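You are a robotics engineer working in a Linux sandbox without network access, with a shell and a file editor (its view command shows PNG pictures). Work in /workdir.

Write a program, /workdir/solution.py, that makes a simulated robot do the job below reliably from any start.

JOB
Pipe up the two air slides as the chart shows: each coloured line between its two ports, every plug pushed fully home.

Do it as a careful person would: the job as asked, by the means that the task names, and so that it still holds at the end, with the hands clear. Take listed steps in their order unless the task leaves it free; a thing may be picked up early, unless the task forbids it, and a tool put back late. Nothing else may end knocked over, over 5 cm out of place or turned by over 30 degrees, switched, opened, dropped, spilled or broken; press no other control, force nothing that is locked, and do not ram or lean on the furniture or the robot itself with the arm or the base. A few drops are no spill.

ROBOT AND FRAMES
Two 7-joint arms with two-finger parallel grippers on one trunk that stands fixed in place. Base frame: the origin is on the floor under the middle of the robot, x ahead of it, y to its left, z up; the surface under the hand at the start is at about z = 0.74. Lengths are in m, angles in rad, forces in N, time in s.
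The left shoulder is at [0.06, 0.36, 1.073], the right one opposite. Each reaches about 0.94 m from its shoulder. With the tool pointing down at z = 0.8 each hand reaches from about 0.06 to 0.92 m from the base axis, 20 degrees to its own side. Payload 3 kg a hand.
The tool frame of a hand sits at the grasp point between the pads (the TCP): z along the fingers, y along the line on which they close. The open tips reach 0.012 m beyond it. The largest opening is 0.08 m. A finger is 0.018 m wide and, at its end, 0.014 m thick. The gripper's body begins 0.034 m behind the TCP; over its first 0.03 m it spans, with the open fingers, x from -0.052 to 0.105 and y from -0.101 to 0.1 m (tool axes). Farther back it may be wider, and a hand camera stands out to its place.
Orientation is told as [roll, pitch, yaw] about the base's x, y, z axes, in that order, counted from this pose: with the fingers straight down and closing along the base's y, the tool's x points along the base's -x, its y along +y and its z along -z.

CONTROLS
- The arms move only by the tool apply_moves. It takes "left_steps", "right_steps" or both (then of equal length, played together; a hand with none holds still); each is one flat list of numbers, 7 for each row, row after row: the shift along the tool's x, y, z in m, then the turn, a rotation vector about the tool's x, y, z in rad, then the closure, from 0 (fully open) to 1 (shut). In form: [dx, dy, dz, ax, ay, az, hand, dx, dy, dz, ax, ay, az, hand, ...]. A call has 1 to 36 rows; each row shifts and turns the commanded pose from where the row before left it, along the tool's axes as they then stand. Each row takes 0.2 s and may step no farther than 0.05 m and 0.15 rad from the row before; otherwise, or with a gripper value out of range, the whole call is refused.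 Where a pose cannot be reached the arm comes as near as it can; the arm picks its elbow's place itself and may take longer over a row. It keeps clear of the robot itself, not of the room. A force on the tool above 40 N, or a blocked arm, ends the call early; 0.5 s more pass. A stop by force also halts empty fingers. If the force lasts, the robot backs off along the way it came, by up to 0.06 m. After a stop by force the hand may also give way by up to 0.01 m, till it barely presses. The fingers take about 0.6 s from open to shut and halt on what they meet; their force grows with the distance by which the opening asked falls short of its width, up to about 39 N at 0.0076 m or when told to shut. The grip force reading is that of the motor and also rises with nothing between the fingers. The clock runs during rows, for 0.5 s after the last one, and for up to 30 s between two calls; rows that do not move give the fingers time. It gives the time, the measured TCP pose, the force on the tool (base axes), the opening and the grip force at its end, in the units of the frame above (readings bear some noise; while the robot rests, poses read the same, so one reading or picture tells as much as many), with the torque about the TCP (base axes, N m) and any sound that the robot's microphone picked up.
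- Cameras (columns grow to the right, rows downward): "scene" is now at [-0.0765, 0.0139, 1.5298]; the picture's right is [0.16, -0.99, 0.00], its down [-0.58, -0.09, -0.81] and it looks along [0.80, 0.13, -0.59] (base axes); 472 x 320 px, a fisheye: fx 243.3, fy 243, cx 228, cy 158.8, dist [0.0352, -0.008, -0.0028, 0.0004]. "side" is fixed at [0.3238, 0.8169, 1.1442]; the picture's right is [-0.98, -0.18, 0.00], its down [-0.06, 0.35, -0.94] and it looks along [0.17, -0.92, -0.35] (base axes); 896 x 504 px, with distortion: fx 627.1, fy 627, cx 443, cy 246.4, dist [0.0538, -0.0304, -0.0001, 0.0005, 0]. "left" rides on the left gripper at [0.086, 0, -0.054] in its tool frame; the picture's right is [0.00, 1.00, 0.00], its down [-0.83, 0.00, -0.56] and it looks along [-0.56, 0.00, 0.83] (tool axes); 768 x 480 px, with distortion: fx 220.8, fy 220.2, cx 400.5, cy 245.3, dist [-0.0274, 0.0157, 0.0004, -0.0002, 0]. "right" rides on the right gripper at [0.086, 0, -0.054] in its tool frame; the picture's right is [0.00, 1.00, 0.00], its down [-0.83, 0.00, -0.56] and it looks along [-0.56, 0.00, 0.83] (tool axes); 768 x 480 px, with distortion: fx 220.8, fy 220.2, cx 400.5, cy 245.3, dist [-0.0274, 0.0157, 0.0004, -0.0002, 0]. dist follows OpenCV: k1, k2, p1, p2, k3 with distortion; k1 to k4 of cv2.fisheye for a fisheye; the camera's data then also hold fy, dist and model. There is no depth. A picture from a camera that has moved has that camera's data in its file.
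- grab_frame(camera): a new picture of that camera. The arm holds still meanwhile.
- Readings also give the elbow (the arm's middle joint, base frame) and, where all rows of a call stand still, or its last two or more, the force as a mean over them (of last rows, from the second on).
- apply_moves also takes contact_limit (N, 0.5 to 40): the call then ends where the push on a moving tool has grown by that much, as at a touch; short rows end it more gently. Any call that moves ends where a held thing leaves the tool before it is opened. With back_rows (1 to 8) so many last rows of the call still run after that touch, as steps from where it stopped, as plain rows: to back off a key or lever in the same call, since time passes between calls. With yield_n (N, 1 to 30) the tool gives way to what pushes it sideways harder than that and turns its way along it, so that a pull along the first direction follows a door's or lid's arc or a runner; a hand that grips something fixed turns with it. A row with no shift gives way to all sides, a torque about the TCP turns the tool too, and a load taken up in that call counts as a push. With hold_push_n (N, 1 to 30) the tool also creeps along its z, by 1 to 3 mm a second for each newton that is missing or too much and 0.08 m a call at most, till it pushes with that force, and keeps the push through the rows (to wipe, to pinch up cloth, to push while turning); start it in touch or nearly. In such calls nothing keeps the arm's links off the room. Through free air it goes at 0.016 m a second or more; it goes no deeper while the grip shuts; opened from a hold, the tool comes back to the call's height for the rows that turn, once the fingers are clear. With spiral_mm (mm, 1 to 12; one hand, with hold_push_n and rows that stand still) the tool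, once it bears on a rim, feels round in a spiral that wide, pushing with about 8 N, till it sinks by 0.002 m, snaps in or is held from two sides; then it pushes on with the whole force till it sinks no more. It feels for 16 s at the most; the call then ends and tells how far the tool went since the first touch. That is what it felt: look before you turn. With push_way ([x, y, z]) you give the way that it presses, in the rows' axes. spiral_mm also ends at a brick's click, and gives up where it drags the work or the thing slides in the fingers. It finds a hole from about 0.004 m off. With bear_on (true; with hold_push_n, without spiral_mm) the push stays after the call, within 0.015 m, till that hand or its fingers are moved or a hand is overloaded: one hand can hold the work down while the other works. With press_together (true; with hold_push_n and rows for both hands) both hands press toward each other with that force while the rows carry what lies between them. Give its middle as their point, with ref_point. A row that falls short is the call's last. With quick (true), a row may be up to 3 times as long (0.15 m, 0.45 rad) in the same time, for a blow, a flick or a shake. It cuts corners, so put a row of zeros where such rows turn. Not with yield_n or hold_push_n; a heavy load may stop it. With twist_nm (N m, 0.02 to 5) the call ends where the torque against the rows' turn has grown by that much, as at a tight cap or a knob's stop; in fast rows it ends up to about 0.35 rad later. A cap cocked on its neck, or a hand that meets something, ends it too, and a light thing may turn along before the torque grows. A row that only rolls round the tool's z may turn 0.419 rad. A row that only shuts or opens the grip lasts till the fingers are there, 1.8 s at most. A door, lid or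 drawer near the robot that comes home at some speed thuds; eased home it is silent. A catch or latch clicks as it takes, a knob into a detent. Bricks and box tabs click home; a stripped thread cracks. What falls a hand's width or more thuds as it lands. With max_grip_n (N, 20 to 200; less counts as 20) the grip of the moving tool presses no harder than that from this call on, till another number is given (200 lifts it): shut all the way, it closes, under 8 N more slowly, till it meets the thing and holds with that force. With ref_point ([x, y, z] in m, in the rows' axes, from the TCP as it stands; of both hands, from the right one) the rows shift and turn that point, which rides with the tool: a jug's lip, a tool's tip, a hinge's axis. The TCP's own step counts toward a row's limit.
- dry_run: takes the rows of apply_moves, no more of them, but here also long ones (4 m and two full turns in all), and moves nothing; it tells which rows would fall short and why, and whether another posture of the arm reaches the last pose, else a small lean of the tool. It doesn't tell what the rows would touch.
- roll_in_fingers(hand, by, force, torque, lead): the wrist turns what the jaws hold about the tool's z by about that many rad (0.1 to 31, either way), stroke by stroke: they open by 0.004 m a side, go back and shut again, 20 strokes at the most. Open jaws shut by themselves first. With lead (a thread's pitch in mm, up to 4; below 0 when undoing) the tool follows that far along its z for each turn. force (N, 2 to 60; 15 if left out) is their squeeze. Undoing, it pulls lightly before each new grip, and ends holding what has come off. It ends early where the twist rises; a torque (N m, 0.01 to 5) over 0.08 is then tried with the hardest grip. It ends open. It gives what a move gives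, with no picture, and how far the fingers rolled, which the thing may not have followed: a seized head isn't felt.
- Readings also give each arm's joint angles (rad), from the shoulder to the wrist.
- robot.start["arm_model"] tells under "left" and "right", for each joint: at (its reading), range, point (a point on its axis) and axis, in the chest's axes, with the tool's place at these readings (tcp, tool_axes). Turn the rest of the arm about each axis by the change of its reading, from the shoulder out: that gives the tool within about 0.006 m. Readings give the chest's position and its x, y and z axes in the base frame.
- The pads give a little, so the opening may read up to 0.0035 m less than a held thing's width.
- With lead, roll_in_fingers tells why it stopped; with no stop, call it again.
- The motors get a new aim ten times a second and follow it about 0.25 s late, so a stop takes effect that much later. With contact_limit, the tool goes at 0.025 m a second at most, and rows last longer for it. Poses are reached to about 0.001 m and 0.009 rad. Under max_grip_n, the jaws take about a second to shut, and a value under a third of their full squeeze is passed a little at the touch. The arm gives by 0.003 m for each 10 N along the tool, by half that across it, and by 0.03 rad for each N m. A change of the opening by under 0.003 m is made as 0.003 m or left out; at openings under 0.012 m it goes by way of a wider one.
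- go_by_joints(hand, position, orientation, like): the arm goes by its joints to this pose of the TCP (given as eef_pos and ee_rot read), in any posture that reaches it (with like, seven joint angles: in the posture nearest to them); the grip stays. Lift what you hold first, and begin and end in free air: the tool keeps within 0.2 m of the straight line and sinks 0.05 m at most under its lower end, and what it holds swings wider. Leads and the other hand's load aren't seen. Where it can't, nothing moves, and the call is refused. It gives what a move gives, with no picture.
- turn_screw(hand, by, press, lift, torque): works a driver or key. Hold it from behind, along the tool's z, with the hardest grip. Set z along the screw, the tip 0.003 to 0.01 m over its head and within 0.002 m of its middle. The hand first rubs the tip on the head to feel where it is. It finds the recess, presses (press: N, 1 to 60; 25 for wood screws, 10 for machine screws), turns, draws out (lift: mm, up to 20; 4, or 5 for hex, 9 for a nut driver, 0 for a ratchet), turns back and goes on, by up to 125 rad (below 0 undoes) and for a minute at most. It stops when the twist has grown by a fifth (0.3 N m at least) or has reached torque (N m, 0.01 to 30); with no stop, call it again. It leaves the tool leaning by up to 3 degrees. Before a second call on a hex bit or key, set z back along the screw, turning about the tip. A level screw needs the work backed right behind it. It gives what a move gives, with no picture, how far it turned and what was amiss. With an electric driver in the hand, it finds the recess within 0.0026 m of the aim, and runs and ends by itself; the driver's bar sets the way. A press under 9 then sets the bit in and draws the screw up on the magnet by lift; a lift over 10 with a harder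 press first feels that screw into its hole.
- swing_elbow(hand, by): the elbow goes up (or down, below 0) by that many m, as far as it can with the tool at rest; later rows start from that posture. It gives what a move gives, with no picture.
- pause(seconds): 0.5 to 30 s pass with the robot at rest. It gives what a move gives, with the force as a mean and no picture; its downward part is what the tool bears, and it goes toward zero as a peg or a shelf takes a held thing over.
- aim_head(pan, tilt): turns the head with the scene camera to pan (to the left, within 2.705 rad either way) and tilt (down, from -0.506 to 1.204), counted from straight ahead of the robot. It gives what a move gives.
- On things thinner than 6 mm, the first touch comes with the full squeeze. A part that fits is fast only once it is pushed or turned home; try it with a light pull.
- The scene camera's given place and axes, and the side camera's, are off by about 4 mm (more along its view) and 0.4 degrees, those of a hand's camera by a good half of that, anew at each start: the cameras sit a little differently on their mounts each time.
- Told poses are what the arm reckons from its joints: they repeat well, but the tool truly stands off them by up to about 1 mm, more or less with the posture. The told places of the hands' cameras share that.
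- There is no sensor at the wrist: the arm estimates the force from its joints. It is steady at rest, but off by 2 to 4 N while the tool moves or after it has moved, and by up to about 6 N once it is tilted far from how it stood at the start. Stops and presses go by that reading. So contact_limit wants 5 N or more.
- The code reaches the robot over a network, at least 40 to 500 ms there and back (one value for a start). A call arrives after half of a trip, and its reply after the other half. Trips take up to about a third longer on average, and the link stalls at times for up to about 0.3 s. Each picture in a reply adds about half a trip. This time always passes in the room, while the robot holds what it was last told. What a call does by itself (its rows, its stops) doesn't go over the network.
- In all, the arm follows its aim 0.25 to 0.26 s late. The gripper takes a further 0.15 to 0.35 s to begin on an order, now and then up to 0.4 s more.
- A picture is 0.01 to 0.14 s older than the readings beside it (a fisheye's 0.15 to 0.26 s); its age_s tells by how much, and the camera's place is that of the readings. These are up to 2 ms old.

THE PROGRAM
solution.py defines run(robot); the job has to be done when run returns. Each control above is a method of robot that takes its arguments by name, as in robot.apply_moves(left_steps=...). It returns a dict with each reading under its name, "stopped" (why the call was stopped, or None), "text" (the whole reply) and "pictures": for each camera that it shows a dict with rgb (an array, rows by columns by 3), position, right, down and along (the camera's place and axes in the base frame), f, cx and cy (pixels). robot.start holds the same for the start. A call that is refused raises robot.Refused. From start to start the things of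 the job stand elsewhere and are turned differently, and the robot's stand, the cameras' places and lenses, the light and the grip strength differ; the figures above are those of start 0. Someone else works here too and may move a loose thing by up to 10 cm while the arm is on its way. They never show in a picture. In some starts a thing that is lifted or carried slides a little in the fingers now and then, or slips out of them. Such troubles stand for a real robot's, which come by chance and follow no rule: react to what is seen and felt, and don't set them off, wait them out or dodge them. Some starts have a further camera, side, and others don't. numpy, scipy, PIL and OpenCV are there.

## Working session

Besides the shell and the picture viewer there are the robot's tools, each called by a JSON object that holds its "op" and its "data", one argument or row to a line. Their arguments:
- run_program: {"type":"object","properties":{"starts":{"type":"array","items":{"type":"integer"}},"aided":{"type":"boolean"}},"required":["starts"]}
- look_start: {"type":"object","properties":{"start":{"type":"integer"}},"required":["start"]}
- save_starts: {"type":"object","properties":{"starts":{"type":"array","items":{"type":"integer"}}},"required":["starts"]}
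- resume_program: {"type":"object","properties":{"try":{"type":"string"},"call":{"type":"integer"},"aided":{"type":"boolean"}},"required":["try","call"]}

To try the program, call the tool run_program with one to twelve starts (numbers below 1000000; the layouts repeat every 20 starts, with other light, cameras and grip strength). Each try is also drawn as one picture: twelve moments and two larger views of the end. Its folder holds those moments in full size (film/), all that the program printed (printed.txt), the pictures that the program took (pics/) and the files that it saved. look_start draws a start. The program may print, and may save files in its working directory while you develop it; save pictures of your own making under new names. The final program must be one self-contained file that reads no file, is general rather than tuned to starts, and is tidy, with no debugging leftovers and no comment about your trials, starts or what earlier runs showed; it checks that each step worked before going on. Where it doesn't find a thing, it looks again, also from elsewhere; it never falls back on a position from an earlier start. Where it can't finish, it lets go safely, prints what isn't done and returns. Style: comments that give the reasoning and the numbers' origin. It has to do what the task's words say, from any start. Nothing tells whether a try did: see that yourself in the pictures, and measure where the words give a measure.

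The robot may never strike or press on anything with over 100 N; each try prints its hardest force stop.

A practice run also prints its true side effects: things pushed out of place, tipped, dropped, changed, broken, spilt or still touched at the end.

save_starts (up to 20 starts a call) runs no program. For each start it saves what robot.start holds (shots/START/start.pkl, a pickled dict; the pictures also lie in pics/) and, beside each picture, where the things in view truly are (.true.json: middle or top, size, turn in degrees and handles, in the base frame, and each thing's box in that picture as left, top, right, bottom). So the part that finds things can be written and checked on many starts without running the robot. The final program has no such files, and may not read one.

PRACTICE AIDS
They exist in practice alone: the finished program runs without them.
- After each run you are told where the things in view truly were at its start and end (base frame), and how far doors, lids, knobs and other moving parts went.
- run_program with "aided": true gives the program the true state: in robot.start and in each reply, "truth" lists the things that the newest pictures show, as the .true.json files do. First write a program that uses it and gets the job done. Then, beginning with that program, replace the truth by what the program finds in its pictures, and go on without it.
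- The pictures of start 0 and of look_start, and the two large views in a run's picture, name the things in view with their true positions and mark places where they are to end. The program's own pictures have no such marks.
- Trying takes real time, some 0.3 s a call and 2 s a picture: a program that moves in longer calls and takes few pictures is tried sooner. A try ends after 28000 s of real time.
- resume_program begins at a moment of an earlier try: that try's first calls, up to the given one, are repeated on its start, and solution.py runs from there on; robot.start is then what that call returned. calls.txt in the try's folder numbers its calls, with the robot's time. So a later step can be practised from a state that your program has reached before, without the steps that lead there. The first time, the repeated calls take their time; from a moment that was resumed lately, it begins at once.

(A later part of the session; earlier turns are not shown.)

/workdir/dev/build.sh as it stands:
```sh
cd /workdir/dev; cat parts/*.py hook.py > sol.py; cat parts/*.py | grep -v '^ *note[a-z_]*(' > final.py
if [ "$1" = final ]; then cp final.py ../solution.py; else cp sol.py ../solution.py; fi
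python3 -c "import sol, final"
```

{"op": "run_program", "data": {
  "starts": [200,201,202,203,205,206,209,210,211,213,214,217]
}}

```text
start 200: the program ran to its end; ended at 911 s after 485 calls; force stops 0; side effects: none; picture: runs/019_start200/film.png
truly, at the start (base frame, m): yellow air line middle [0.448, 0.289, 0.743]; yellow plug middle [0.565, 0.342, 0.748], turned -85.0 degrees; yellow plug middle [0.573, 0.259, 0.748], turned -85.0 degrees; red air line middle [0.43, 0.083, 0.743]; red plug middle [0.547, 0.136, 0.748], turned -85.0 degrees; red plug middle [0.555, 0.052, 0.748], turned -85.0 degrees; green air line middle [0.412, -0.062, 0.743]; green plug middle [0.52, 0.008, 0.748], turned -76.0 degrees; green plug middle [0.54, -0.074, 0.748], turned -76.0 degrees; blue air line middle [0.461, -0.208, 0.743]; blue plug middle [0.563, -0.131, 0.748], turned -72.0 degrees; blue plug middle [0.59, -0.211, 0.748], turned -73.0 degrees; black air line middle [0.408, -0.28, 0.744]; black plug middle [0.537, -0.284, 0.748], turned -110.0 degrees; black plug middle [0.506, -0.363, 0.748], turned -110.0 degrees; piping chart middle [0.864, 0.017, 0.873], turned -91.0 degrees
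truly, at the end (base frame, m): yellow air line middle [0.498, 0.153, 0.766]; yellow plug middle [0.61, 0.253, 0.786], turned -90.0 degrees; yellow plug middle [0.61, 0.055, 0.786], turned -90.0 degrees; red air line middle [0.492, 0.151, 0.762]; red plug middle [0.61, 0.197, 0.786], turned -90.0 degrees; red plug middle [0.61, 0.105, 0.786], turned -90.0 degrees; green air line middle [0.53, -0.163, 0.774]; green plug middle [0.61, 0.005, 0.786], turned -90.0 degrees; green plug middle [0.611, -0.333, 0.786], turned -90.0 degrees; blue air line middle [0.492, -0.141, 0.761]; blue plug middle [0.611, -0.095, 0.786], turned -90.0 degrees; blue plug middle [0.611, -0.185, 0.786], turned -90.0 degrees; black air line middle [0.503, -0.162, 0.765]; black plug middle [0.61, -0.045, 0.786], turned -90.0 degrees; black plug middle [0.611, -0.277, 0.786], turned -90.0 degrees
All ten plugs are home.
cpu 33 fails 0

start 201: the program ran to its end; ended at 964 s after 541 calls; force stops 0; side effects: none; picture: runs/019_start201/film.png
truly, at the start (base frame, m): yellow air line middle [0.425, 0.15, 0.743]; yellow plug middle [0.548, 0.191, 0.748], turned -91.0 degrees; yellow plug middle [0.545, 0.107, 0.748], turned -91.0 degrees; red air line middle [0.426, 0.097, 0.744]; red plug middle [0.542, 0.153, 0.748], turned -84.0 degrees; red plug middle [0.551, 0.069, 0.748], turned -84.0 degrees; green air line middle [0.418, -0.032, 0.743]; green plug middle [0.54, 0.01, 0.748], turned -90.0 degrees; green plug middle [0.54, -0.074, 0.748], turned -90.0 degrees; blue air line middle [0.381, -0.175, 0.743]; blue plug middle [0.502, -0.131, 0.748], turned -89.0 degrees; blue plug middle [0.503, -0.215, 0.748], turned -89.0 degrees; black air line middle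 [0.355, -0.294, 0.743]; black plug middle [0.479, -0.261, 0.748], turned -94.0 degrees; black plug middle [0.474, -0.345, 0.748], turned -94.0 degrees; piping chart middle [0.85, 0.091, 0.873], turned -96.0 degrees
truly, at the end (base frame, m): yellow air line middle [0.499, 0.149, 0.764]; yellow plug middle [0.61, 0.253, 0.786], turned -90.0 degrees; yellow plug middle [0.61, 0.055, 0.786], turned -90.0 degrees; red air line middle [0.492, 0.159, 0.763]; red plug middle [0.61, 0.197, 0.786], turned -90.0 degrees; red plug middle [0.61, 0.105, 0.786], turned -90.0 degrees; green air line middle [0.53, -0.163, 0.774]; green plug middle [0.61, 0.005, 0.786], turned -90.0 degrees; green plug middle [0.611, -0.333, 0.786], turned -90.0 degrees; blue air line middle [0.492, -0.142, 0.761]; blue plug middle [0.611, -0.095, 0.786], turned -90.0 degrees; blue plug middle [0.611, -0.185, 0.786], turned -90.0 degrees; black air line middle [0.503, -0.161, 0.765]; black plug middle [0.61, -0.045, 0.786], turned -90.0 degrees; black plug middle [0.611, -0.277, 0.786], turned -90.0 degrees
Trying again: the plug could not be brought home.
All ten plugs are home.
cpu 37 fails 2

start 202: the program ran to its end; ended at 946 s after 599 calls; force stops 0; side effects: none; picture: runs/019_start202/film.png
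truly, at the start (base frame, m): yellow air line middle [0.541, 0.383, 0.743]; yellow plug middle [0.667, 0.41, 0.748], turned -97.0 degrees; yellow plug middle [0.657, 0.327, 0.748], turned -97.0 degrees; red air line middle [0.563, 0.205, 0.743]; red plug middle [0.682, 0.255, 0.748], turned -86.0 degrees; red plug middle [0.687, 0.171, 0.748], turned -86.0 degrees; green air line middle [0.546, 0.107, 0.743]; green plug middle [0.672, 0.132, 0.748], turned -98.0 degrees; green plug middle [0.661, 0.049, 0.748], turned -98.0 degrees; blue air line middle [0.51, 0.013, 0.743]; blue plug middle [0.637, -0.008, 0.748], turned -118.0 degrees; blue plug middle [0.597, -0.082, 0.748], turned -118.0 degrees; black air line middle [0.526, -0.139, 0.743]; black plug middle [0.651, -0.168, 0.748], turned -122.0 degrees; black plug middle [0.607, -0.239, 0.748], turned -122.0 degrees
truly, at the end (base frame, m): yellow air line middle [0.648, 0.255, 0.766]; yellow plug middle [0.76, 0.353, 0.786], turned -90.0 degrees; yellow plug middle [0.76, 0.155, 0.786], turned -91.0 degrees; red air line middle [0.642, 0.248, 0.762]; red plug middle [0.76, 0.297, 0.786], turned -90.0 degrees; red plug middle [0.76, 0.205, 0.786], turned -90.0 degrees; green air line middle [0.68, -0.064, 0.774]; green plug middle [0.76, 0.105, 0.786], turned -90.0 degrees; green plug middle [0.76, -0.233, 0.786], turned -90.0 degrees; blue air line middle [0.642, -0.041, 0.761]; blue plug middle [0.76, 0.005, 0.786], turned -90.0 degrees; blue plug middle [0.76, -0.085, 0.786], turned -90.0 degrees; black air line middle [0.652, -0.062, 0.765]; black plug middle [0.76, 0.055, 0.786], turned -90.0 degrees; black plug middle [0.76, -0.177, 0.786], turned -90.0 degrees
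All ten plugs are home.
cpu 45 fails 3

start 203: the program ran to its end; ended at 630 s after 468 calls; force stops 0; side effects: none; picture: runs/019_start203/film.png
truly, at the start (base frame, m): yellow air line middle [0.391, 0.234, 0.744]; yellow plug middle [0.5, 0.298, 0.748], turned -81.0 degrees; yellow plug middle [0.521, 0.216, 0.748], turned -81.0 degrees; red air line middle [0.402, 0.222, 0.743]; red plug middle [0.535, 0.255, 0.748], turned -95.0 degrees; red plug middle [0.511, 0.17, 0.748], turned -87.0 degrees; green air line middle [0.457, 0.037, 0.744]; green plug middle [0.57, 0.094, 0.748], turned -79.0 degrees; green plug middle [0.585, 0.011, 0.748], turned -79.0 degrees; blue air line middle [0.334, 0.026, 0.742]; blue plug middle [0.456, 0.068, 0.748], turned -90.0 degrees; blue plug middle [0.457, -0.016, 0.748], turned -90.0 degrees; black air line middle [0.386, -0.164, 0.743]; black plug middle [0.513, -0.143, 0.748], turned -100.0 degrees; black plug middle [0.499, -0.226, 0.748], turned -100.0 degrees; piping chart middle [0.875, 0.031, 0.873], turned -98.0 degrees
truly, at the end (base frame, m): yellow air line middle [0.5, 0.243, 0.764]; yellow plug middle [0.61, 0.353, 0.786], turned -89.0 degrees; yellow plug middle [0.61, 0.155, 0.786], turned -90.0 degrees; red air line middle [0.497, 0.254, 0.759]; red plug middle [0.61, 0.297, 0.786], turned -90.0 degrees; red plug middle [0.61, 0.205, 0.786], turned -90.0 degrees; green air line middle [0.531, -0.064, 0.771]; green plug middle [0.61, 0.105, 0.786], turned -90.0 degrees; green plug middle [0.61, -0.233, 0.786], turned -90.0 degrees; blue air line middle [0.493, -0.054, 0.762]; blue plug middle [0.61, 0.005, 0.786], turned -90.0 degrees; blue plug middle [0.61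, -0.085, 0.786], turned -90.0 degrees; black air line middle [0.503, -0.06, 0.763]; black plug middle [0.61, 0.055, 0.786], turned -90.0 degrees; black plug middle [0.61, -0.177, 0.786], turned -90.0 degrees
All ten plugs are home.
cpu 34 fails 0

start 205: the program ran to its end; ended at 735 s after 452 calls; force stops 0; side effects: none; picture: runs/019_start205/film.png
truly, at the start (base frame, m): yellow air line middle [0.545, 0.453, 0.743]; yellow plug middle [0.667, 0.411, 0.748], turned -128.0 degrees; yellow plug middle [0.615, 0.345, 0.748], turned -128.0 degrees; red air line middle [0.556, 0.173, 0.743]; red plug middle [0.657, 0.253, 0.748], turned -71.0 degrees; red plug middle [0.685, 0.174, 0.748], turned -71.0 degrees; green air line middle [0.518, 0.047, 0.743]; green plug middle [0.623, 0.121, 0.748], turned -74.0 degrees; green plug middle [0.646, 0.04, 0.748], turned -74.0 degrees; blue air line middle [0.544, -0.111, 0.743]; blue plug middle [0.651, -0.04, 0.748], turned -76.0 degrees; blue plug middle [0.672, -0.122, 0.748], turned -76.0 degrees; black air line middle [0.513, -0.218, 0.743]; black plug middle [0.63, -0.165, 0.748], turned -85.0 degrees; black plug middle [0.638, -0.249, 0.748], turned -85.0 degrees
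truly, at the end (base frame, m): yellow air line middle [0.598, 0.255, 0.765]; yellow plug middle [0.71, 0.353, 0.786], turned -90.0 degrees; yellow plug middle [0.71, 0.155, 0.786], turned -90.0 degrees; red air line middle [0.593, 0.242, 0.76]; red plug middle [0.71, 0.297, 0.786], turned -90.0 degrees; red plug middle [0.71, 0.205, 0.786], turned -90.0 degrees; green air line middle [0.63, -0.063, 0.774]; green plug middle [0.71, 0.105, 0.786], turned -90.0 degrees; green plug middle [0.711, -0.233, 0.786], turned -90.0 degrees; blue air line middle [0.592, -0.039, 0.761]; blue plug middle [0.71, 0.005, 0.786], turned -90.0 degrees; blue plug middle [0.711, -0.085, 0.786], turned -90.0 degrees; black air line middle [0.602, -0.062, 0.765]; black plug middle [0.71, 0.055, 0.786], turned -90.0 degrees; black plug middle [0.711, -0.177, 0.786], turned -90.0 degrees
All ten plugs are home.
cpu 30 fails 0

start 206: the program ran to its end; ended at 825 s after 549 calls; force stops 0; side effects: none; picture: runs/019_start206/film.png
truly, at the start (base frame, m): yellow air line middle [0.53, 0.243, 0.743]; yellow plug middle [0.656, 0.27, 0.748], turned -97.0 degrees; yellow plug middle [0.646, 0.187, 0.748], turned -97.0 degrees; red air line middle [0.483, -0.015, 0.744]; red plug middle [0.605, -0.002, 0.748], turned -96.0 degrees; red plug middle [0.596, -0.086, 0.748], turned -96.0 degrees; green air line middle [0.564, -0.063, 0.743]; green plug middle [0.678, 0.003, 0.748], turned -83.0 degrees; green plug middle [0.689, -0.081, 0.748], turned -83.0 degrees; blue air line middle [0.422, -0.16, 0.742]; blue plug middle [0.526, -0.084, 0.748], turned -73.0 degrees; blue plug middle [0.551, -0.164, 0.748], turned -73.0 degrees; black air line middle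 [0.511, -0.341, 0.743]; black plug middle [0.639, -0.333, 0.748], turned -106.0 degrees; black plug middle [0.617, -0.414, 0.748], turned -106.0 degrees; piping chart middle [0.949, 0.003, 0.873], turned -84.0 degrees
truly, at the end (base frame, m): yellow air line middle [0.598, 0.106, 0.764]; yellow plug middle [0.71, 0.203, 0.786], turned -90.0 degrees; yellow plug middle [0.71, 0.005, 0.786], turned -90.0 degrees; red air line middle [0.592, 0.111, 0.763]; red plug middle [0.71, 0.147, 0.786], turned -90.0 degrees; red plug middle [0.71, 0.055, 0.786], turned -90.0 degrees; green air line middle [0.63, -0.215, 0.775]; green plug middle [0.71, -0.045, 0.786], turned -90.0 degrees; green plug middle [0.71, -0.383, 0.786], turned -90.0 degrees; blue air line middle [0.592, -0.189, 0.761]; blue plug middle [0.71, -0.145, 0.786], turned -90.0 degrees; blue plug middle [0.71, -0.235, 0.786], turned -90.0 degrees; black air line middle [0.602, -0.212, 0.765]; black plug middle [0.71, -0.095, 0.786], turned -89.0 degrees; black plug middle [0.71, -0.327, 0.786], turned -90.0 degrees
Trying again: the plug could not be brought home.
All ten plugs are home.
cpu 47 fails 3

start 209: the program ran to its end; ended at 873 s after 515 calls; force stops 0; side effects: none; picture: runs/019_start209/film.png
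truly, at the start (base frame, m): yellow air line middle [0.376, 0.273, 0.743]; yellow plug middle [0.485, 0.34, 0.748], turned -77.0 degrees; yellow plug middle [0.504, 0.258, 0.748], turned -77.0 degrees; red air line middle [0.422, 0.217, 0.744]; red plug middle [0.547, 0.185, 0.748], turned -123.0 degrees; red plug middle [0.501, 0.115, 0.748], turned -124.0 degrees; green air line middle [0.446, 0.058, 0.745]; green plug middle [0.567, 0.114, 0.748], turned -93.0 degrees; green plug middle [0.563, 0.031, 0.748], turned -93.0 degrees; blue air line middle [0.417, -0.039, 0.743]; blue plug middle [0.541, -0.006, 0.748], turned -94.0 degrees; blue plug middle [0.535, -0.089, 0.748], turned -94.0 degrees; black air line middle [0.431, -0.316, 0.743]; black plug middle [0.501, -0.207, 0.748], turned -52.0 degrees; black plug middle [0.553, -0.273, 0.748], turned -52.0 degrees
truly, at the end (base frame, m): yellow air line middle [0.499, 0.204, 0.763]; yellow plug middle [0.61, 0.303, 0.786], turned -90.0 degrees; yellow plug middle [0.61, 0.105, 0.786], turned -90.0 degrees; red air line middle [0.491, 0.198, 0.761]; red plug middle [0.61, 0.247, 0.786], turned -90.0 degrees; red plug middle [0.61, 0.155, 0.786], turned -90.0 degrees; green air line middle [0.531, -0.118, 0.775]; green plug middle [0.61, 0.055, 0.786], turned -90.0 degrees; green plug middle [0.611, -0.283, 0.786], turned -90.0 degrees; blue air line middle [0.492, -0.09, 0.761]; blue plug middle [0.61, -0.045, 0.786], turned -90.0 degrees; blue plug middle [0.611, -0.135, 0.786], turned -90.0 degrees; black air line middle [0.503, -0.111, 0.765]; black plug middle [0.61, 0.005, 0.786], turned -90.0 degrees; black plug middle [0.611, -0.227, 0.786], turned -90.0 degrees
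All ten plugs are home.
cpu 37 fails 0

start 210: the program ran to its end; ended at 1100 s after 642 calls; force stops 1, the hardest at 40 N; side effects: none; picture: runs/019_start210/film.png
truly, at the start (base frame, m): yellow air line middle [0.441, 0.255, 0.743]; yellow plug middle [0.57, 0.254, 0.748], turned -110.0 degrees; yellow plug middle [0.542, 0.175, 0.748], turned -110.0 degrees; red air line middle [0.553, 0.173, 0.743]; red plug middle [0.683, 0.218, 0.748], turned -105.0 degrees; red plug middle [0.662, 0.136, 0.748], turned -105.0 degrees; green air line middle [0.509, 0.053, 0.744]; green plug middle [0.636, 0.055, 0.748], turned -106.0 degrees; green plug middle [0.613, -0.026, 0.748], turned -106.0 degrees; blue air line middle [0.547, -0.036, 0.743]; blue plug middle [0.668, -0.014, 0.748], turned -104.0 degrees; blue plug middle [0.665, -0.1, 0.748], turned -100.0 degrees; black air line middle [0.413, -0.253, 0.741]; black plug middle [0.527, -0.193, 0.748], turned -82.0 degrees; black plug middle [0.539, -0.277, 0.748], turned -82.0 degrees
truly, at the end (base frame, m): yellow air line middle [0.599, 0.211, 0.763]; yellow plug middle [0.71, 0.303, 0.786], turned -90.0 degrees; yellow plug middle [0.71, 0.105, 0.786], turned -90.0 degrees; red air line middle [0.598, 0.17, 0.761]; red plug middle [0.71, 0.247, 0.786], turned -90.0 degrees; red plug middle [0.71, 0.155, 0.786], turned -90.0 degrees; green air line middle [0.634, -0.114, 0.782]; green plug middle [0.71, 0.055, 0.786], turned -90.0 degrees; green plug middle [0.71, -0.283, 0.786], turned 89.0 degrees; blue air line middle [0.592, -0.088, 0.762]; blue plug middle [0.71, -0.045, 0.786], turned -90.0 degrees; blue plug middle [0.711, -0.135, 0.786], turned -90.0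 degrees; black air line middle [0.602, -0.112, 0.767]; black plug middle [0.71, 0.005, 0.786], turned -90.0 degrees; black plug middle [0.711, -0.227, 0.786], turned -90.0 degrees
Trying again: the plug could not be brought home.
Trying again: something is in the way over the plug.
All ten plugs are home.
cpu 56 fails 3

start 211: the program ran to its end; ended at 862 s after 518 calls; force stops 0; side effects: none; picture: runs/019_start211/film.png
truly, at the start (base frame, m): yellow air line middle [0.452, 0.215, 0.743]; yellow plug middle [0.579, 0.202, 0.748], turned -115.0 degrees; yellow plug middle [0.545, 0.125, 0.748], turned -115.0 degrees; red air line middle [0.518, 0.127, 0.743]; red plug middle [0.65, 0.168, 0.748], turned -111.0 degrees; red plug middle [0.62, 0.089, 0.748], turned -111.0 degrees; green air line middle [0.499, -0.04, 0.744]; green plug middle [0.609, 0.028, 0.748], turned -78.0 degrees; green plug middle [0.625, -0.054, 0.748], turned -78.0 degrees; blue air line middle [0.547, -0.108, 0.743]; blue plug middle [0.676, -0.102, 0.748], turned -106.0 degrees; blue plug middle [0.652, -0.183, 0.748], turned -106.0 degrees; black air line middle [0.546, -0.275, 0.743]; black plug middle [0.671, -0.304, 0.748], turned -122.0 degrees; black plug middle [0.626, -0.376, 0.748], turned -122.0 degrees
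truly, at the end (base frame, m): yellow air line middle [0.598, 0.155, 0.763]; yellow plug middle [0.71, 0.253, 0.786], turned -90.0 degrees; yellow plug middle [0.71, 0.055, 0.786], turned -90.0 degrees; red air line middle [0.602, 0.113, 0.762]; red plug middle [0.71, 0.197, 0.786], turned -90.0 degrees; red plug middle [0.71, 0.105, 0.786], turned -90.0 degrees; green air line middle [0.63, -0.163, 0.774]; green plug middle [0.71, 0.005, 0.786], turned -90.0 degrees; green plug middle [0.711, -0.333, 0.786], turned -90.0 degrees; blue air line middle [0.592, -0.144, 0.761]; blue plug middle [0.71, -0.095, 0.786], turned -90.0 degrees; blue plug middle [0.711, -0.185, 0.786], turned -90.0 degrees; black air line middle [0.603, -0.161, 0.765]; black plug middle [0.71, -0.045, 0.786], turned -90.0 degrees; black plug middle [0.711, -0.277, 0.786], turned -90.0 degrees
All ten plugs are home.
cpu 43 fails 0

start 213: the program ran to its end; ended at 1051 s after 587 calls; force stops 0; side effects: none; picture: runs/019_start213/film.png
truly, at the start (base frame, m): yellow air line middle [0.509, 0.318, 0.743]; yellow plug middle [0.636, 0.342, 0.748], turned -98.0 degrees; yellow plug middle [0.624, 0.259, 0.748], turned -98.0 degrees; red air line middle [0.496, 0.119, 0.743]; red plug middle [0.605, 0.187, 0.748], turned -77.0 degrees; red plug middle [0.624, 0.106, 0.748], turned -77.0 degrees; green air line middle [0.483, -0.018, 0.743]; green plug middle [0.597, 0.043, 0.748], turned -81.0 degrees; green plug middle [0.61, -0.04, 0.748], turned -81.0 degrees; blue air line middle [0.415, -0.068, 0.744]; blue plug middle [0.522, 0.002, 0.748], turned -76.0 degrees; blue plug middle [0.543, -0.079, 0.748], turned -76.0 degrees; black air line middle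 [0.406, -0.243, 0.743]; black plug middle [0.534, -0.232, 0.748], turned -104.0 degrees; black plug middle [0.514, -0.313, 0.748], turned -104.0 degrees
truly, at the end (base frame, m): yellow air line middle [0.548, 0.207, 0.765]; yellow plug middle [0.66, 0.303, 0.786], turned -90.0 degrees; yellow plug middle [0.66, 0.105, 0.786], turned -90.0 degrees; red air line middle [0.542, 0.199, 0.761]; red plug middle [0.66, 0.247, 0.786], turned -90.0 degrees; red plug middle [0.66, 0.155, 0.786], turned -90.0 degrees; green air line middle [0.609, -0.121, 0.781]; green plug middle [0.66, 0.054, 0.786], turned -88.0 degrees; green plug middle [0.66, -0.282, 0.786], turned -81.0 degrees; blue air line middle [0.575, -0.143, 0.768]; blue plug middle [0.66, -0.045, 0.786], turned -90.0 degrees; blue plug middle [0.66, -0.135, 0.786], turned -89.0 degrees; black air line middle [0.586, -0.142, 0.771]; black plug middle [0.66, 0.005, 0.786], turned -90.0 degrees; black plug middle [0.66, -0.227, 0.786], turned -90.0 degrees
Trying again: the plug could not be brought home.
All ten plugs are home.
cpu 46 fails 2

start 214: the program ran to its end; ended at 1051 s after 626 calls; force stops 0; side effects: none; picture: runs/019_start214/film.png
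truly, at the start (base frame, m): yellow air line middle [0.423, 0.375, 0.743]; yellow plug middle [0.552, 0.38, 0.748], turned -107.0 degrees; yellow plug middle [0.527, 0.299, 0.748], turned -107.0 degrees; red air line middle [0.387, 0.089, 0.744]; red plug middle [0.516, 0.103, 0.748], turned -104.0 degrees; red plug middle [0.495, 0.019, 0.748], turned -100.0 degrees; green air line middle [0.459, 0.002, 0.743]; green plug middle [0.579, 0.045, 0.748], turned -96.0 degrees; green plug middle [0.582, -0.039, 0.748], turned -89.0 degrees; blue air line middle [0.461, -0.028, 0.744]; blue plug middle [0.588, 0.003, 0.748], turned -96.0 degrees; blue plug middle [0.577, -0.081, 0.748], turned -97.0 degrees; black air line middle [0.439, -0.304, 0.743]; black plug middle [0.524, -0.208, 0.748], turned -60.0 degrees; black plug middle [0.565, -0.281, 0.748], turned -60.0 degrees; piping chart middle [0.86, 0.096, 0.873], turned -100.0 degrees
truly, at the end (base frame, m): yellow air line middle [0.499, 0.205, 0.762]; yellow plug middle [0.61, 0.303, 0.786], turned -90.0 degrees; yellow plug middle [0.61, 0.105, 0.786], turned -90.0 degrees; red air line middle [0.491, 0.204, 0.763]; red plug middle [0.61, 0.247, 0.786], turned -90.0 degrees; red plug middle [0.61, 0.155, 0.786], turned -90.0 degrees; green air line middle [0.532, -0.112, 0.77]; green plug middle [0.61, 0.055, 0.786], turned -90.0 degrees; green plug middle [0.61, -0.282, 0.786], turned -91.0 degrees; blue air line middle [0.494, -0.08, 0.759]; blue plug middle [0.61, -0.045, 0.786], turned -90.0 degrees; blue plug middle [0.611, -0.135, 0.786], turned -90.0 degrees; black air line middle [0.503, -0.112, 0.764]; black plug middle [0.61, 0.005, 0.786], turned -90.0 degrees; black plug middle [0.611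, -0.227, 0.786], turned -90.0 degrees
All ten plugs are home.
cpu 62 fails 0

start 217: the program ran to its end; ended at 743 s after 521 calls; force stops 0; side effects: none; picture: runs/019_start217/film.png
truly, at the start (base frame, m): yellow air line middle [0.395, 0.423, 0.743]; yellow plug middle [0.521, 0.4, 0.748], turned -119.0 degrees; yellow plug middle [0.484, 0.333, 0.748], turned -116.0 degrees; red air line middle [0.446, 0.287, 0.743]; red plug middle [0.575, 0.273, 0.748], turned -115.0 degrees; red plug middle [0.539, 0.197, 0.748], turned -115.0 degrees; green air line middle [0.409, -0.011, 0.743]; green plug middle [0.488, 0.086, 0.748], turned -64.0 degrees; green plug middle [0.538, 0.016, 0.748], turned -61.0 degrees; blue air line middle [0.346, -0.04, 0.743]; blue plug middle [0.468, 0.005, 0.748], turned -89.0 degrees; blue plug middle [0.469, -0.079, 0.748], turned -88.0 degrees; black air line middle [0.442, -0.13, 0.743]; black plug middle [0.563, -0.08, 0.748], turned -90.0 degrees; black plug middle [0.564, -0.164, 0.748], turned -90.0 degrees; piping chart middle [0.893, 0.085, 0.873], turned -95.0 degrees
truly, at the end (base frame, m): yellow air line middle [0.498, 0.253, 0.766]; yellow plug middle [0.61, 0.353, 0.786], turned -90.0 degrees; yellow plug middle [0.61, 0.155, 0.786], turned -90.0 degrees; red air line middle [0.492, 0.251, 0.762]; red plug middle [0.61, 0.297, 0.786], turned -90.0 degrees; red plug middle [0.61, 0.205, 0.786], turned -90.0 degrees; green air line middle [0.539, -0.065, 0.776]; green plug middle [0.611, -0.233, 0.786], turned -91.0 degrees; green plug middle [0.61, 0.105, 0.786], turned -89.0 degrees; blue air line middle [0.51, -0.083, 0.762]; blue plug middle [0.61, 0.005, 0.786],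 turned -90.0 degrees; blue plug middle [0.61, -0.085, 0.786], turned -90.0 degrees; black air line middle [0.515, -0.084, 0.765]; black plug middle [0.61, 0.055, 0.786], turned -90.0 degrees; black plug middle [0.611, -0.177, 0.786], turned -90.0 degrees
All ten plugs are home.
cpu 41 fails 0
```

```bash
cd /workdir/dev; python3 brief.py 019; grep -n "check\|FAIL" ../runs/019_start202/notes.txt | cut -c1-170 | head -50
```

```text
019_start200 910s  9> 6+ 7+ 5> 8+ 5+ 1+ 2+ 4+ 0> 3+ 0+ 9:0.5@436+
019_start201 964s  7+ 9> 6+ 5> 8+ 5:0.4@214+ 4+ 3+ 0+ 1+ 2:0.4@382+ 9:0.7@418 slid@435- slid@446 FAIL@446(0.0486] None)> FAIL@449(brought home) 9:0.3@467> 9+
019_start202 945s  5> 2+ 8+ replan@143 5> 9> 7+ 6+ 4+ 3+ 1+ 0+ replan@393 9:0.6@404> 5+ 9+ FAIL@507(check 3) FAIL@507(check 0)-- FAIL@559(check 9)-
019_start203 630s  8+ 4+ 3+ moved@149 2t:1.5@158 7+ 5+ 9+ 2t:1.5@268 0+ 2t:1.5@311 6+ 2t:1.5@351 2t:1.5@360> 2(dip0.41)+ 1+
019_start205 734s  1+ 2+ 0+ 9> 6+ 4+ 3+ 7+ 5> 8+ 5:0.3@365+ 9:0.6@403+
019_start206 825s  7+ 5> 8+ replan@140 3> 1+ 0 slid@220 FAIL@220(0.0551] None)> FAIL@223(brought home) 6+ 2+ 9> 4+ 5+ 9+ 0:0.4@430+ 3:0.3@463+ FAIL@509(check 5)-
019_start209 872s  6+ 7+ 5> 8+ 9> 5+ 4+ 1+ replan@309 9t:1.1@322 0+ 9t:1.1@367 9t:1.1@376> 9:0.5@399+ 2+ 3+
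019_start210 1099s  9:0.8@52 9:0.8@61> 7+ 6+ replan@147 replan@155 5> 8+ 0+ 3> 2+ 1- slid@347-- FAIL@363(0.0544] None)> FAIL@366(brought home) 4+ 5:0.5@417+ 9t:1.2@452 1:0.3@465+ 9t:1.2@500 3+ 9t:1.2@546> 9 FAIL@571(the plug) give@576 9:0.4@590+
019_start211 862s  7+ replan@82 6+ 5> 8+ 9> 5:0.3@204+ 4+ replan@274 moved@284 9t:1.1@293 2+ 0+ 9:1.1@371 1+ 9:1.0@417 9:1.0@426+ moved@462 3(dip0.12)+
019_start213 1050s  5> 7+ 8+ 9> 3> 1+ 2+ 4+ 0+ 3t:1.3@330 6:0.6@341 FAIL@351(0.0758] None)> FAIL@354(brought home) 6:0.5@368+ replan@402 9> 5:0.4@442+ 9 slid@497+ 3t:1.3@516> 3+
019_start214 1051s  7> 9> 5> 8+ 3> 0+ 4+ replan@266 5> 9> 6+ 7+ 5+ 9:0.6@423 1+ 3+ 9:0.7@500 9:0.6@509+ moved@545 2t:1.6@554> give@567 2+
019_start217 743s  8+ 5> 9> 7+ 2+ 6:1.6@204 3+ 1+ 0+ 6:1.7@309 6:1.7@318+ 4:0.8@352 9:0.3@363> moved@391 4+ 5+ moved@465 9+
153:[497]   check8 q 1.01 d [ 0.6  0.4 -1.6] [-0.03  0.   -0.  ] tip [ 0.6  0.4 -1.7] 
154:[497]   check7 q 1.16 d [ 1.2  0.2 -0.4] [ 0.01 -0.04  0.01] tip [1.2 0.4 0.7] 
155:[497]   check6 q 1.03 d [ 1.4 -0.1 -0.4] [-0.04 -0.04 -0.  ] tip [ 1.4 -0.1  0.5] 
156:[497]   check5 q 0.79 d [ 0.9  0.1 -1.6] [-0.01  0.02  0.  ] tip [ 0.9  0.1 -2.2] 
157:[497]   check9 q 1.20 d [ 0.2  0.4 -1.3] [ 0.09 -0.    0.01] tip [ 0.2  0.6 -1.3] 
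158:[507]   check2 q 1.26 d [-0.   0.3 -0.9] [ 0.01 -0.01  0.  ] tip [-0.   0.3 -0.7] 
159:[507]   check4 q 1.16 d [ 0.9  0.1 -1.1] [0.05 0.   0.  ] tip [ 0.9  0.3 -1.1] 
160:[507]   check3 q 1.12 d [-0.4  0.5 -0.1] [0.04 0.01 0.02] tip [-0.4  1.  -0.3] 
161:[507] FAIL check 3
162:[507]   check1 q 1.27 d [ 0.  -0.1 -1.1] [-0.06 -0.01 -0.01] tip [-0.  -0.5 -0.7] 
163:[507]   check0 q 1.13 d [-0.2 -0.1 -0.3] [-0.07  0.01 -0.02] tip [-0.2 -0.7 -0.5] 
164:[507] FAIL check 0
175:[549]   check2 q 1.26 d [ 0.2  0.1 -0.7] [ 0.01 -0.    0.  ] tip [ 0.2  0.2 -0.7] 
176:[549]   check4 q 1.18 d [ 0.9  0.3 -0.7] [ 0.05 -0.   -0.  ] tip [ 0.9  0.3 -0.6] 
177:[549]   check1 q 1.29 d [ 0.4 -0.3 -1.4] [-0.06 -0.01 -0.01] tip [ 0.4 -0.4 -1.1] 
178:[549]   check0 q 1.13 d [-0.2  0.2  0.2] [ 0.03  0.01 -0.01] tip [-0.2 -0.1 -0.1] 
179:[549]   check3 q 1.12 d [-0.1  0.5  0.3] [0.04 0.01 0.01] tip [-0.1  0.6  0. ] 
180:[559]   check8 q 0.99 d [ 0.4  0.4 -1.3] [ 0.02 -0.    0.  ] tip [ 0.4  0.4 -1.2] 
181:[559]   check7 q 1.15 d [ 1.7 -0.  -1. ] [ 0.   -0.04  0.01] tip [1.7 0.1 0.1] 
182:[559]   check6 q 1.06 d [ 1.  -0.1 -0.2] [-0.09 -0.03  0.01] tip [0.9 0.2 0.7] 
183:[559]   check5 q 0.82 d [ 0.3 -0.1 -1.2] [-0.01  0.03  0.01] tip [ 0.3  0.2 -2. ] 
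184:[559]   check9 q 1.17 d [-0.2  0.3 -0.9] [0.09 0.01 0.  ] tip [-0.2  0.3 -1.3] 
185:[559] FAIL check 9
191:[584]   check8 q 1.03 d [ 0.6  0.3 -1.8] [ 0.01  0.01 -0.01] tip [ 0.6  0.1 -1.9] 
192:[584]   check7 q 1.15 d [ 1.4  0.3 -0.9] [ 0.   -0.06  0.01] tip [1.4 0.6 0.5] 
193:[584]   check6 q 1.04 d [ 1.   0.1 -0.2] [-0.09 -0.04  0.  ] tip [1.  0.1 0.9] 
194:[584]   check5 q 0.79 d [ 0.3  0.  -0.9] [-0.01  0.02  0.01] tip [ 0.3  0.2 -1.5] 
195:[584]   check9 q 1.15 d [ 0.3  0.2 -0.8] [0.08 0.01 0.  ] tip [ 0.3  0.3 -1.1] 
196:[594]   check2 q 1.28 d [ 0.3  0.1 -1.1] [ 0.01 -0.01 -0.  ] tip [ 0.3  0.  -0.9] 
197:[594]   check4 q 1.15 d [ 1.   0.3 -0.8] [ 0.05 -0.01  0.01] tip [ 1.   0.5 -0.7] 
198:[594]   check1 q 1.28 d [ 0.2 -0.  -1.1] [-0.06 -0.01 -0.01] tip [ 0.2 -0.2 -0.8] 
199:[594]   check0 q 1.14 d [-0.1 -0.  -0.1] [-0.08  0.03 -0.01] tip [-0.1 -0.4 -0.8] 
200:[594]   check3 q 1.11 d [ 0.3 -0.1 -0.4] [-0.08 -0.02 -0.03] tip [ 0.3 -0.8  0.1] 
```

View /workdir/runs/019_start213/film.png

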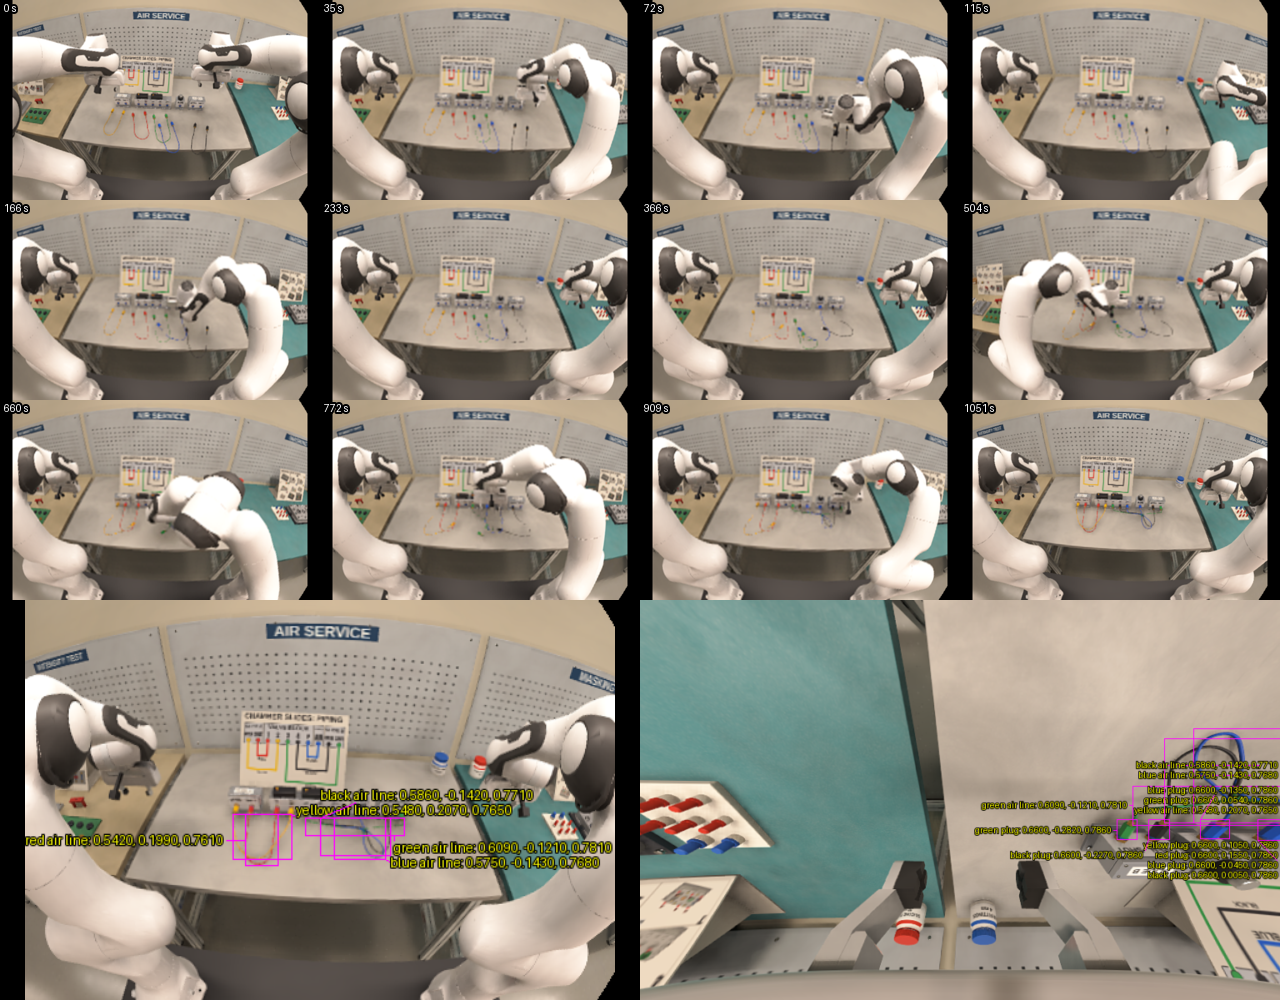

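```bash
cd /workdir/dev; sh build.sh final; python3 lint.py; cmp final.py ../solution.py && echo same; grep -n -i "note\|truth\|pickle\|open(\|debug\|trial\|start [0-9]\|TODO\|print(" ../solution.py; md5sum ../solution.py; grep -n "push\|regrip\|tug" ../runs/019_start202/notes.txt | cut -c1-150; grep -n "push\|regrip\|tug" ../runs/019_start213/notes.txt | cut -c1-150
```

```text
unused {'__init__', 'run', '_'}
undefined set()
long [] lines 1616
same
1593:                print(f"Trying again: {failure}.")
1610:        print("Stopped:", reason)
1616:    print("Not piped: " + ", ".join(missing) if missing else "All ten plugs are home.")
a7ac048919de195bb807d372b2e7816b  ../solution.py
22:[97] push True [-0.013   0.1451  0.0542] [-4.6003  0.2953 -1.8   ] 0.0171 140.7
23:[98] tug True 0.0 [ 2.6006 -0.5973 -3.3   ]
32:[130] push True [-0.0132 -0.2367  0.0541] [-2.8001  0.3991  1.    ] 0.0171 192.6
33:[131] tug True 0.0 [ 1.5999  0.4005 -0.3   ]
67:[223] push True [-0.013  -0.1446  0.0538] [-0.6    -0.0002  0.7   ] 0.0171 356.6
68:[224] tug True 0.0 [ 6.4996  1.202  -1.2   ]
77:[256] push True [-0.0124 -0.0548  0.0542] [-2.9014  1.397  -2.8   ] 0.0171 404.8
78:[257] tug True 0.0 [ 1.3998  0.2014 -4.    ]
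87:[287] push True [-0.0129  0.045   0.0547] [-2.001  0.998 -5.6  ] 0.0171 446.9
88:[288] tug True -9.999994770676368e-05 [ 3.3004 -0.3966 -5.8   ]
97:[318] push True [-0.0125  0.0951  0.055 ] [-1.8005  0.4982 -4.4   ] 0.0171 494.0
98:[319] tug True 0.0 [ 1.1003 -0.2989 -2.8   ]
107:[349] push True [-0.0136  0.2372  0.0543] [-1.6014  1.3984 -2.1   ] 0.0171 535.6
108:[350] tug True -9.999994770676368e-05 [ 1.7992  0.8018 -2.8   ]
117:[380] push True [-0.0131  0.2931  0.0543] [-4.5006  0.5954 -3.    ] 0.0171 578.2
118:[381] tug True -9.999994770676368e-05 [ 0.3994  0.6004 -4.1   ]
141:[451] push True [-0.012  -0.0048  0.0548] [-2.1007  0.6979 -2.1   ] 0.0171 697.7
142:[452] tug True -9.999994770676368e-05 [ 4.5014 -1.3954 -2.9   ]
151:[484] push True [-0.013  -0.2927  0.0543] [-0.4996 -1.4002 -0.7   ] 0.0171 758.5
152:[485] tug True -9.99999950275221e-05 [ 4.8004 -1.2985 -1.1   ]
168:[517] push False [-0.0143  0.2933  0.0519] [ 0.7983  1.7008 -1.1   ] 0.0175 807.7
169:[518] tug True 0.0 [ 4.0986  1.4042 -1.1   ]
173:[534] push False [-0.015   0.0954  0.0522] [-0.0993 -0.7001 -4.3   ] 0.0175 844.9
174:[535] tug True 0.0 [ 2.9015 -1.497  -4.3   ]
189:[569] push False [-0.0144 -0.2927  0.0513] [ 0.2003 -0.9999  1.8   ] 0.0175 900.9
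190:[570] tug True 0.0 [ 3.0003 -0.8991  1.8   ]
25:[99] push True [-0.0126 -0.145   0.0547] [-2.7006 -0.3961 -0.8   ] 0.0172 164.5
26:[100] tug True 0.0 [ 2.0006  0.3971 -2.3   ]
35:[130] push True [-0.0143 -0.2377  0.0544] [-3.1     0.0045 -0.2   ] 0.0172 216.8
36:[131] tug True 0.0 [ 1.8017  1.1974 -1.4   ]
71:[223] push True [-0.0133  0.2368  0.0542] [-1.0996 -2.8001 -1.5   ] 0.0172 407.3
72:[224] tug True 0.0 [ 1.3004 -2.5998 -1.    ]
81:[254] push True [-0.0124  0.1448  0.0552] [-2.9996 -2.9004 -0.2   ] 0.0172 454.2
82:[255] tug True 0.0 [ 3.7005 -3.8995 -2.3   ]
91:[285] push True [-0.0134  0.0447  0.0544] [-5.8999 -0.8008  2.3   ] 0.0172 501.6
92:[286] tug True 0.0 [-1.4998 -1.7002  1.1   ]
101:[316] push True [-0.0129  0.2927  0.0543] [-3.9    -0.0005 -0.8   ] 0.0172 547.2
102:[317] tug True -9.99999990750431e-05 [-0.4     0.0999 -0.7   ]
124:[387] push True [-0.0143 -0.0545  0.0545] [-2.5017 -1.1963 -2.8   ] 0.0172 670.8
125:[388] tug True 0.0 [ 5.0009  0.5927 -4.8   ]
152:[460] push True [-0.0144 -0.0042  0.0544] [-2.2006 -0.3968 -0.8   ] 0.0172 816.7
153:[461] tug True -0.00010014587277750592 [ 5.1023  1.5926 -2.3   ]
166:[499] push True [-0.0138 -0.2927  0.0539] [-2.5988  0.8038 -2.2   ] 0.0155 900.9
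167:[500] tug True 0.0 [ 2.2006  0.3968 -2.8   ]
185:[557] push True [-0.0138  0.0947  0.055 ] [-2.8997 -2.0004 -1.1   ] 0.0172 1005.0
186:[558] tug True 0.0 [ 0.0003 -2.2    -0.7   ]
```

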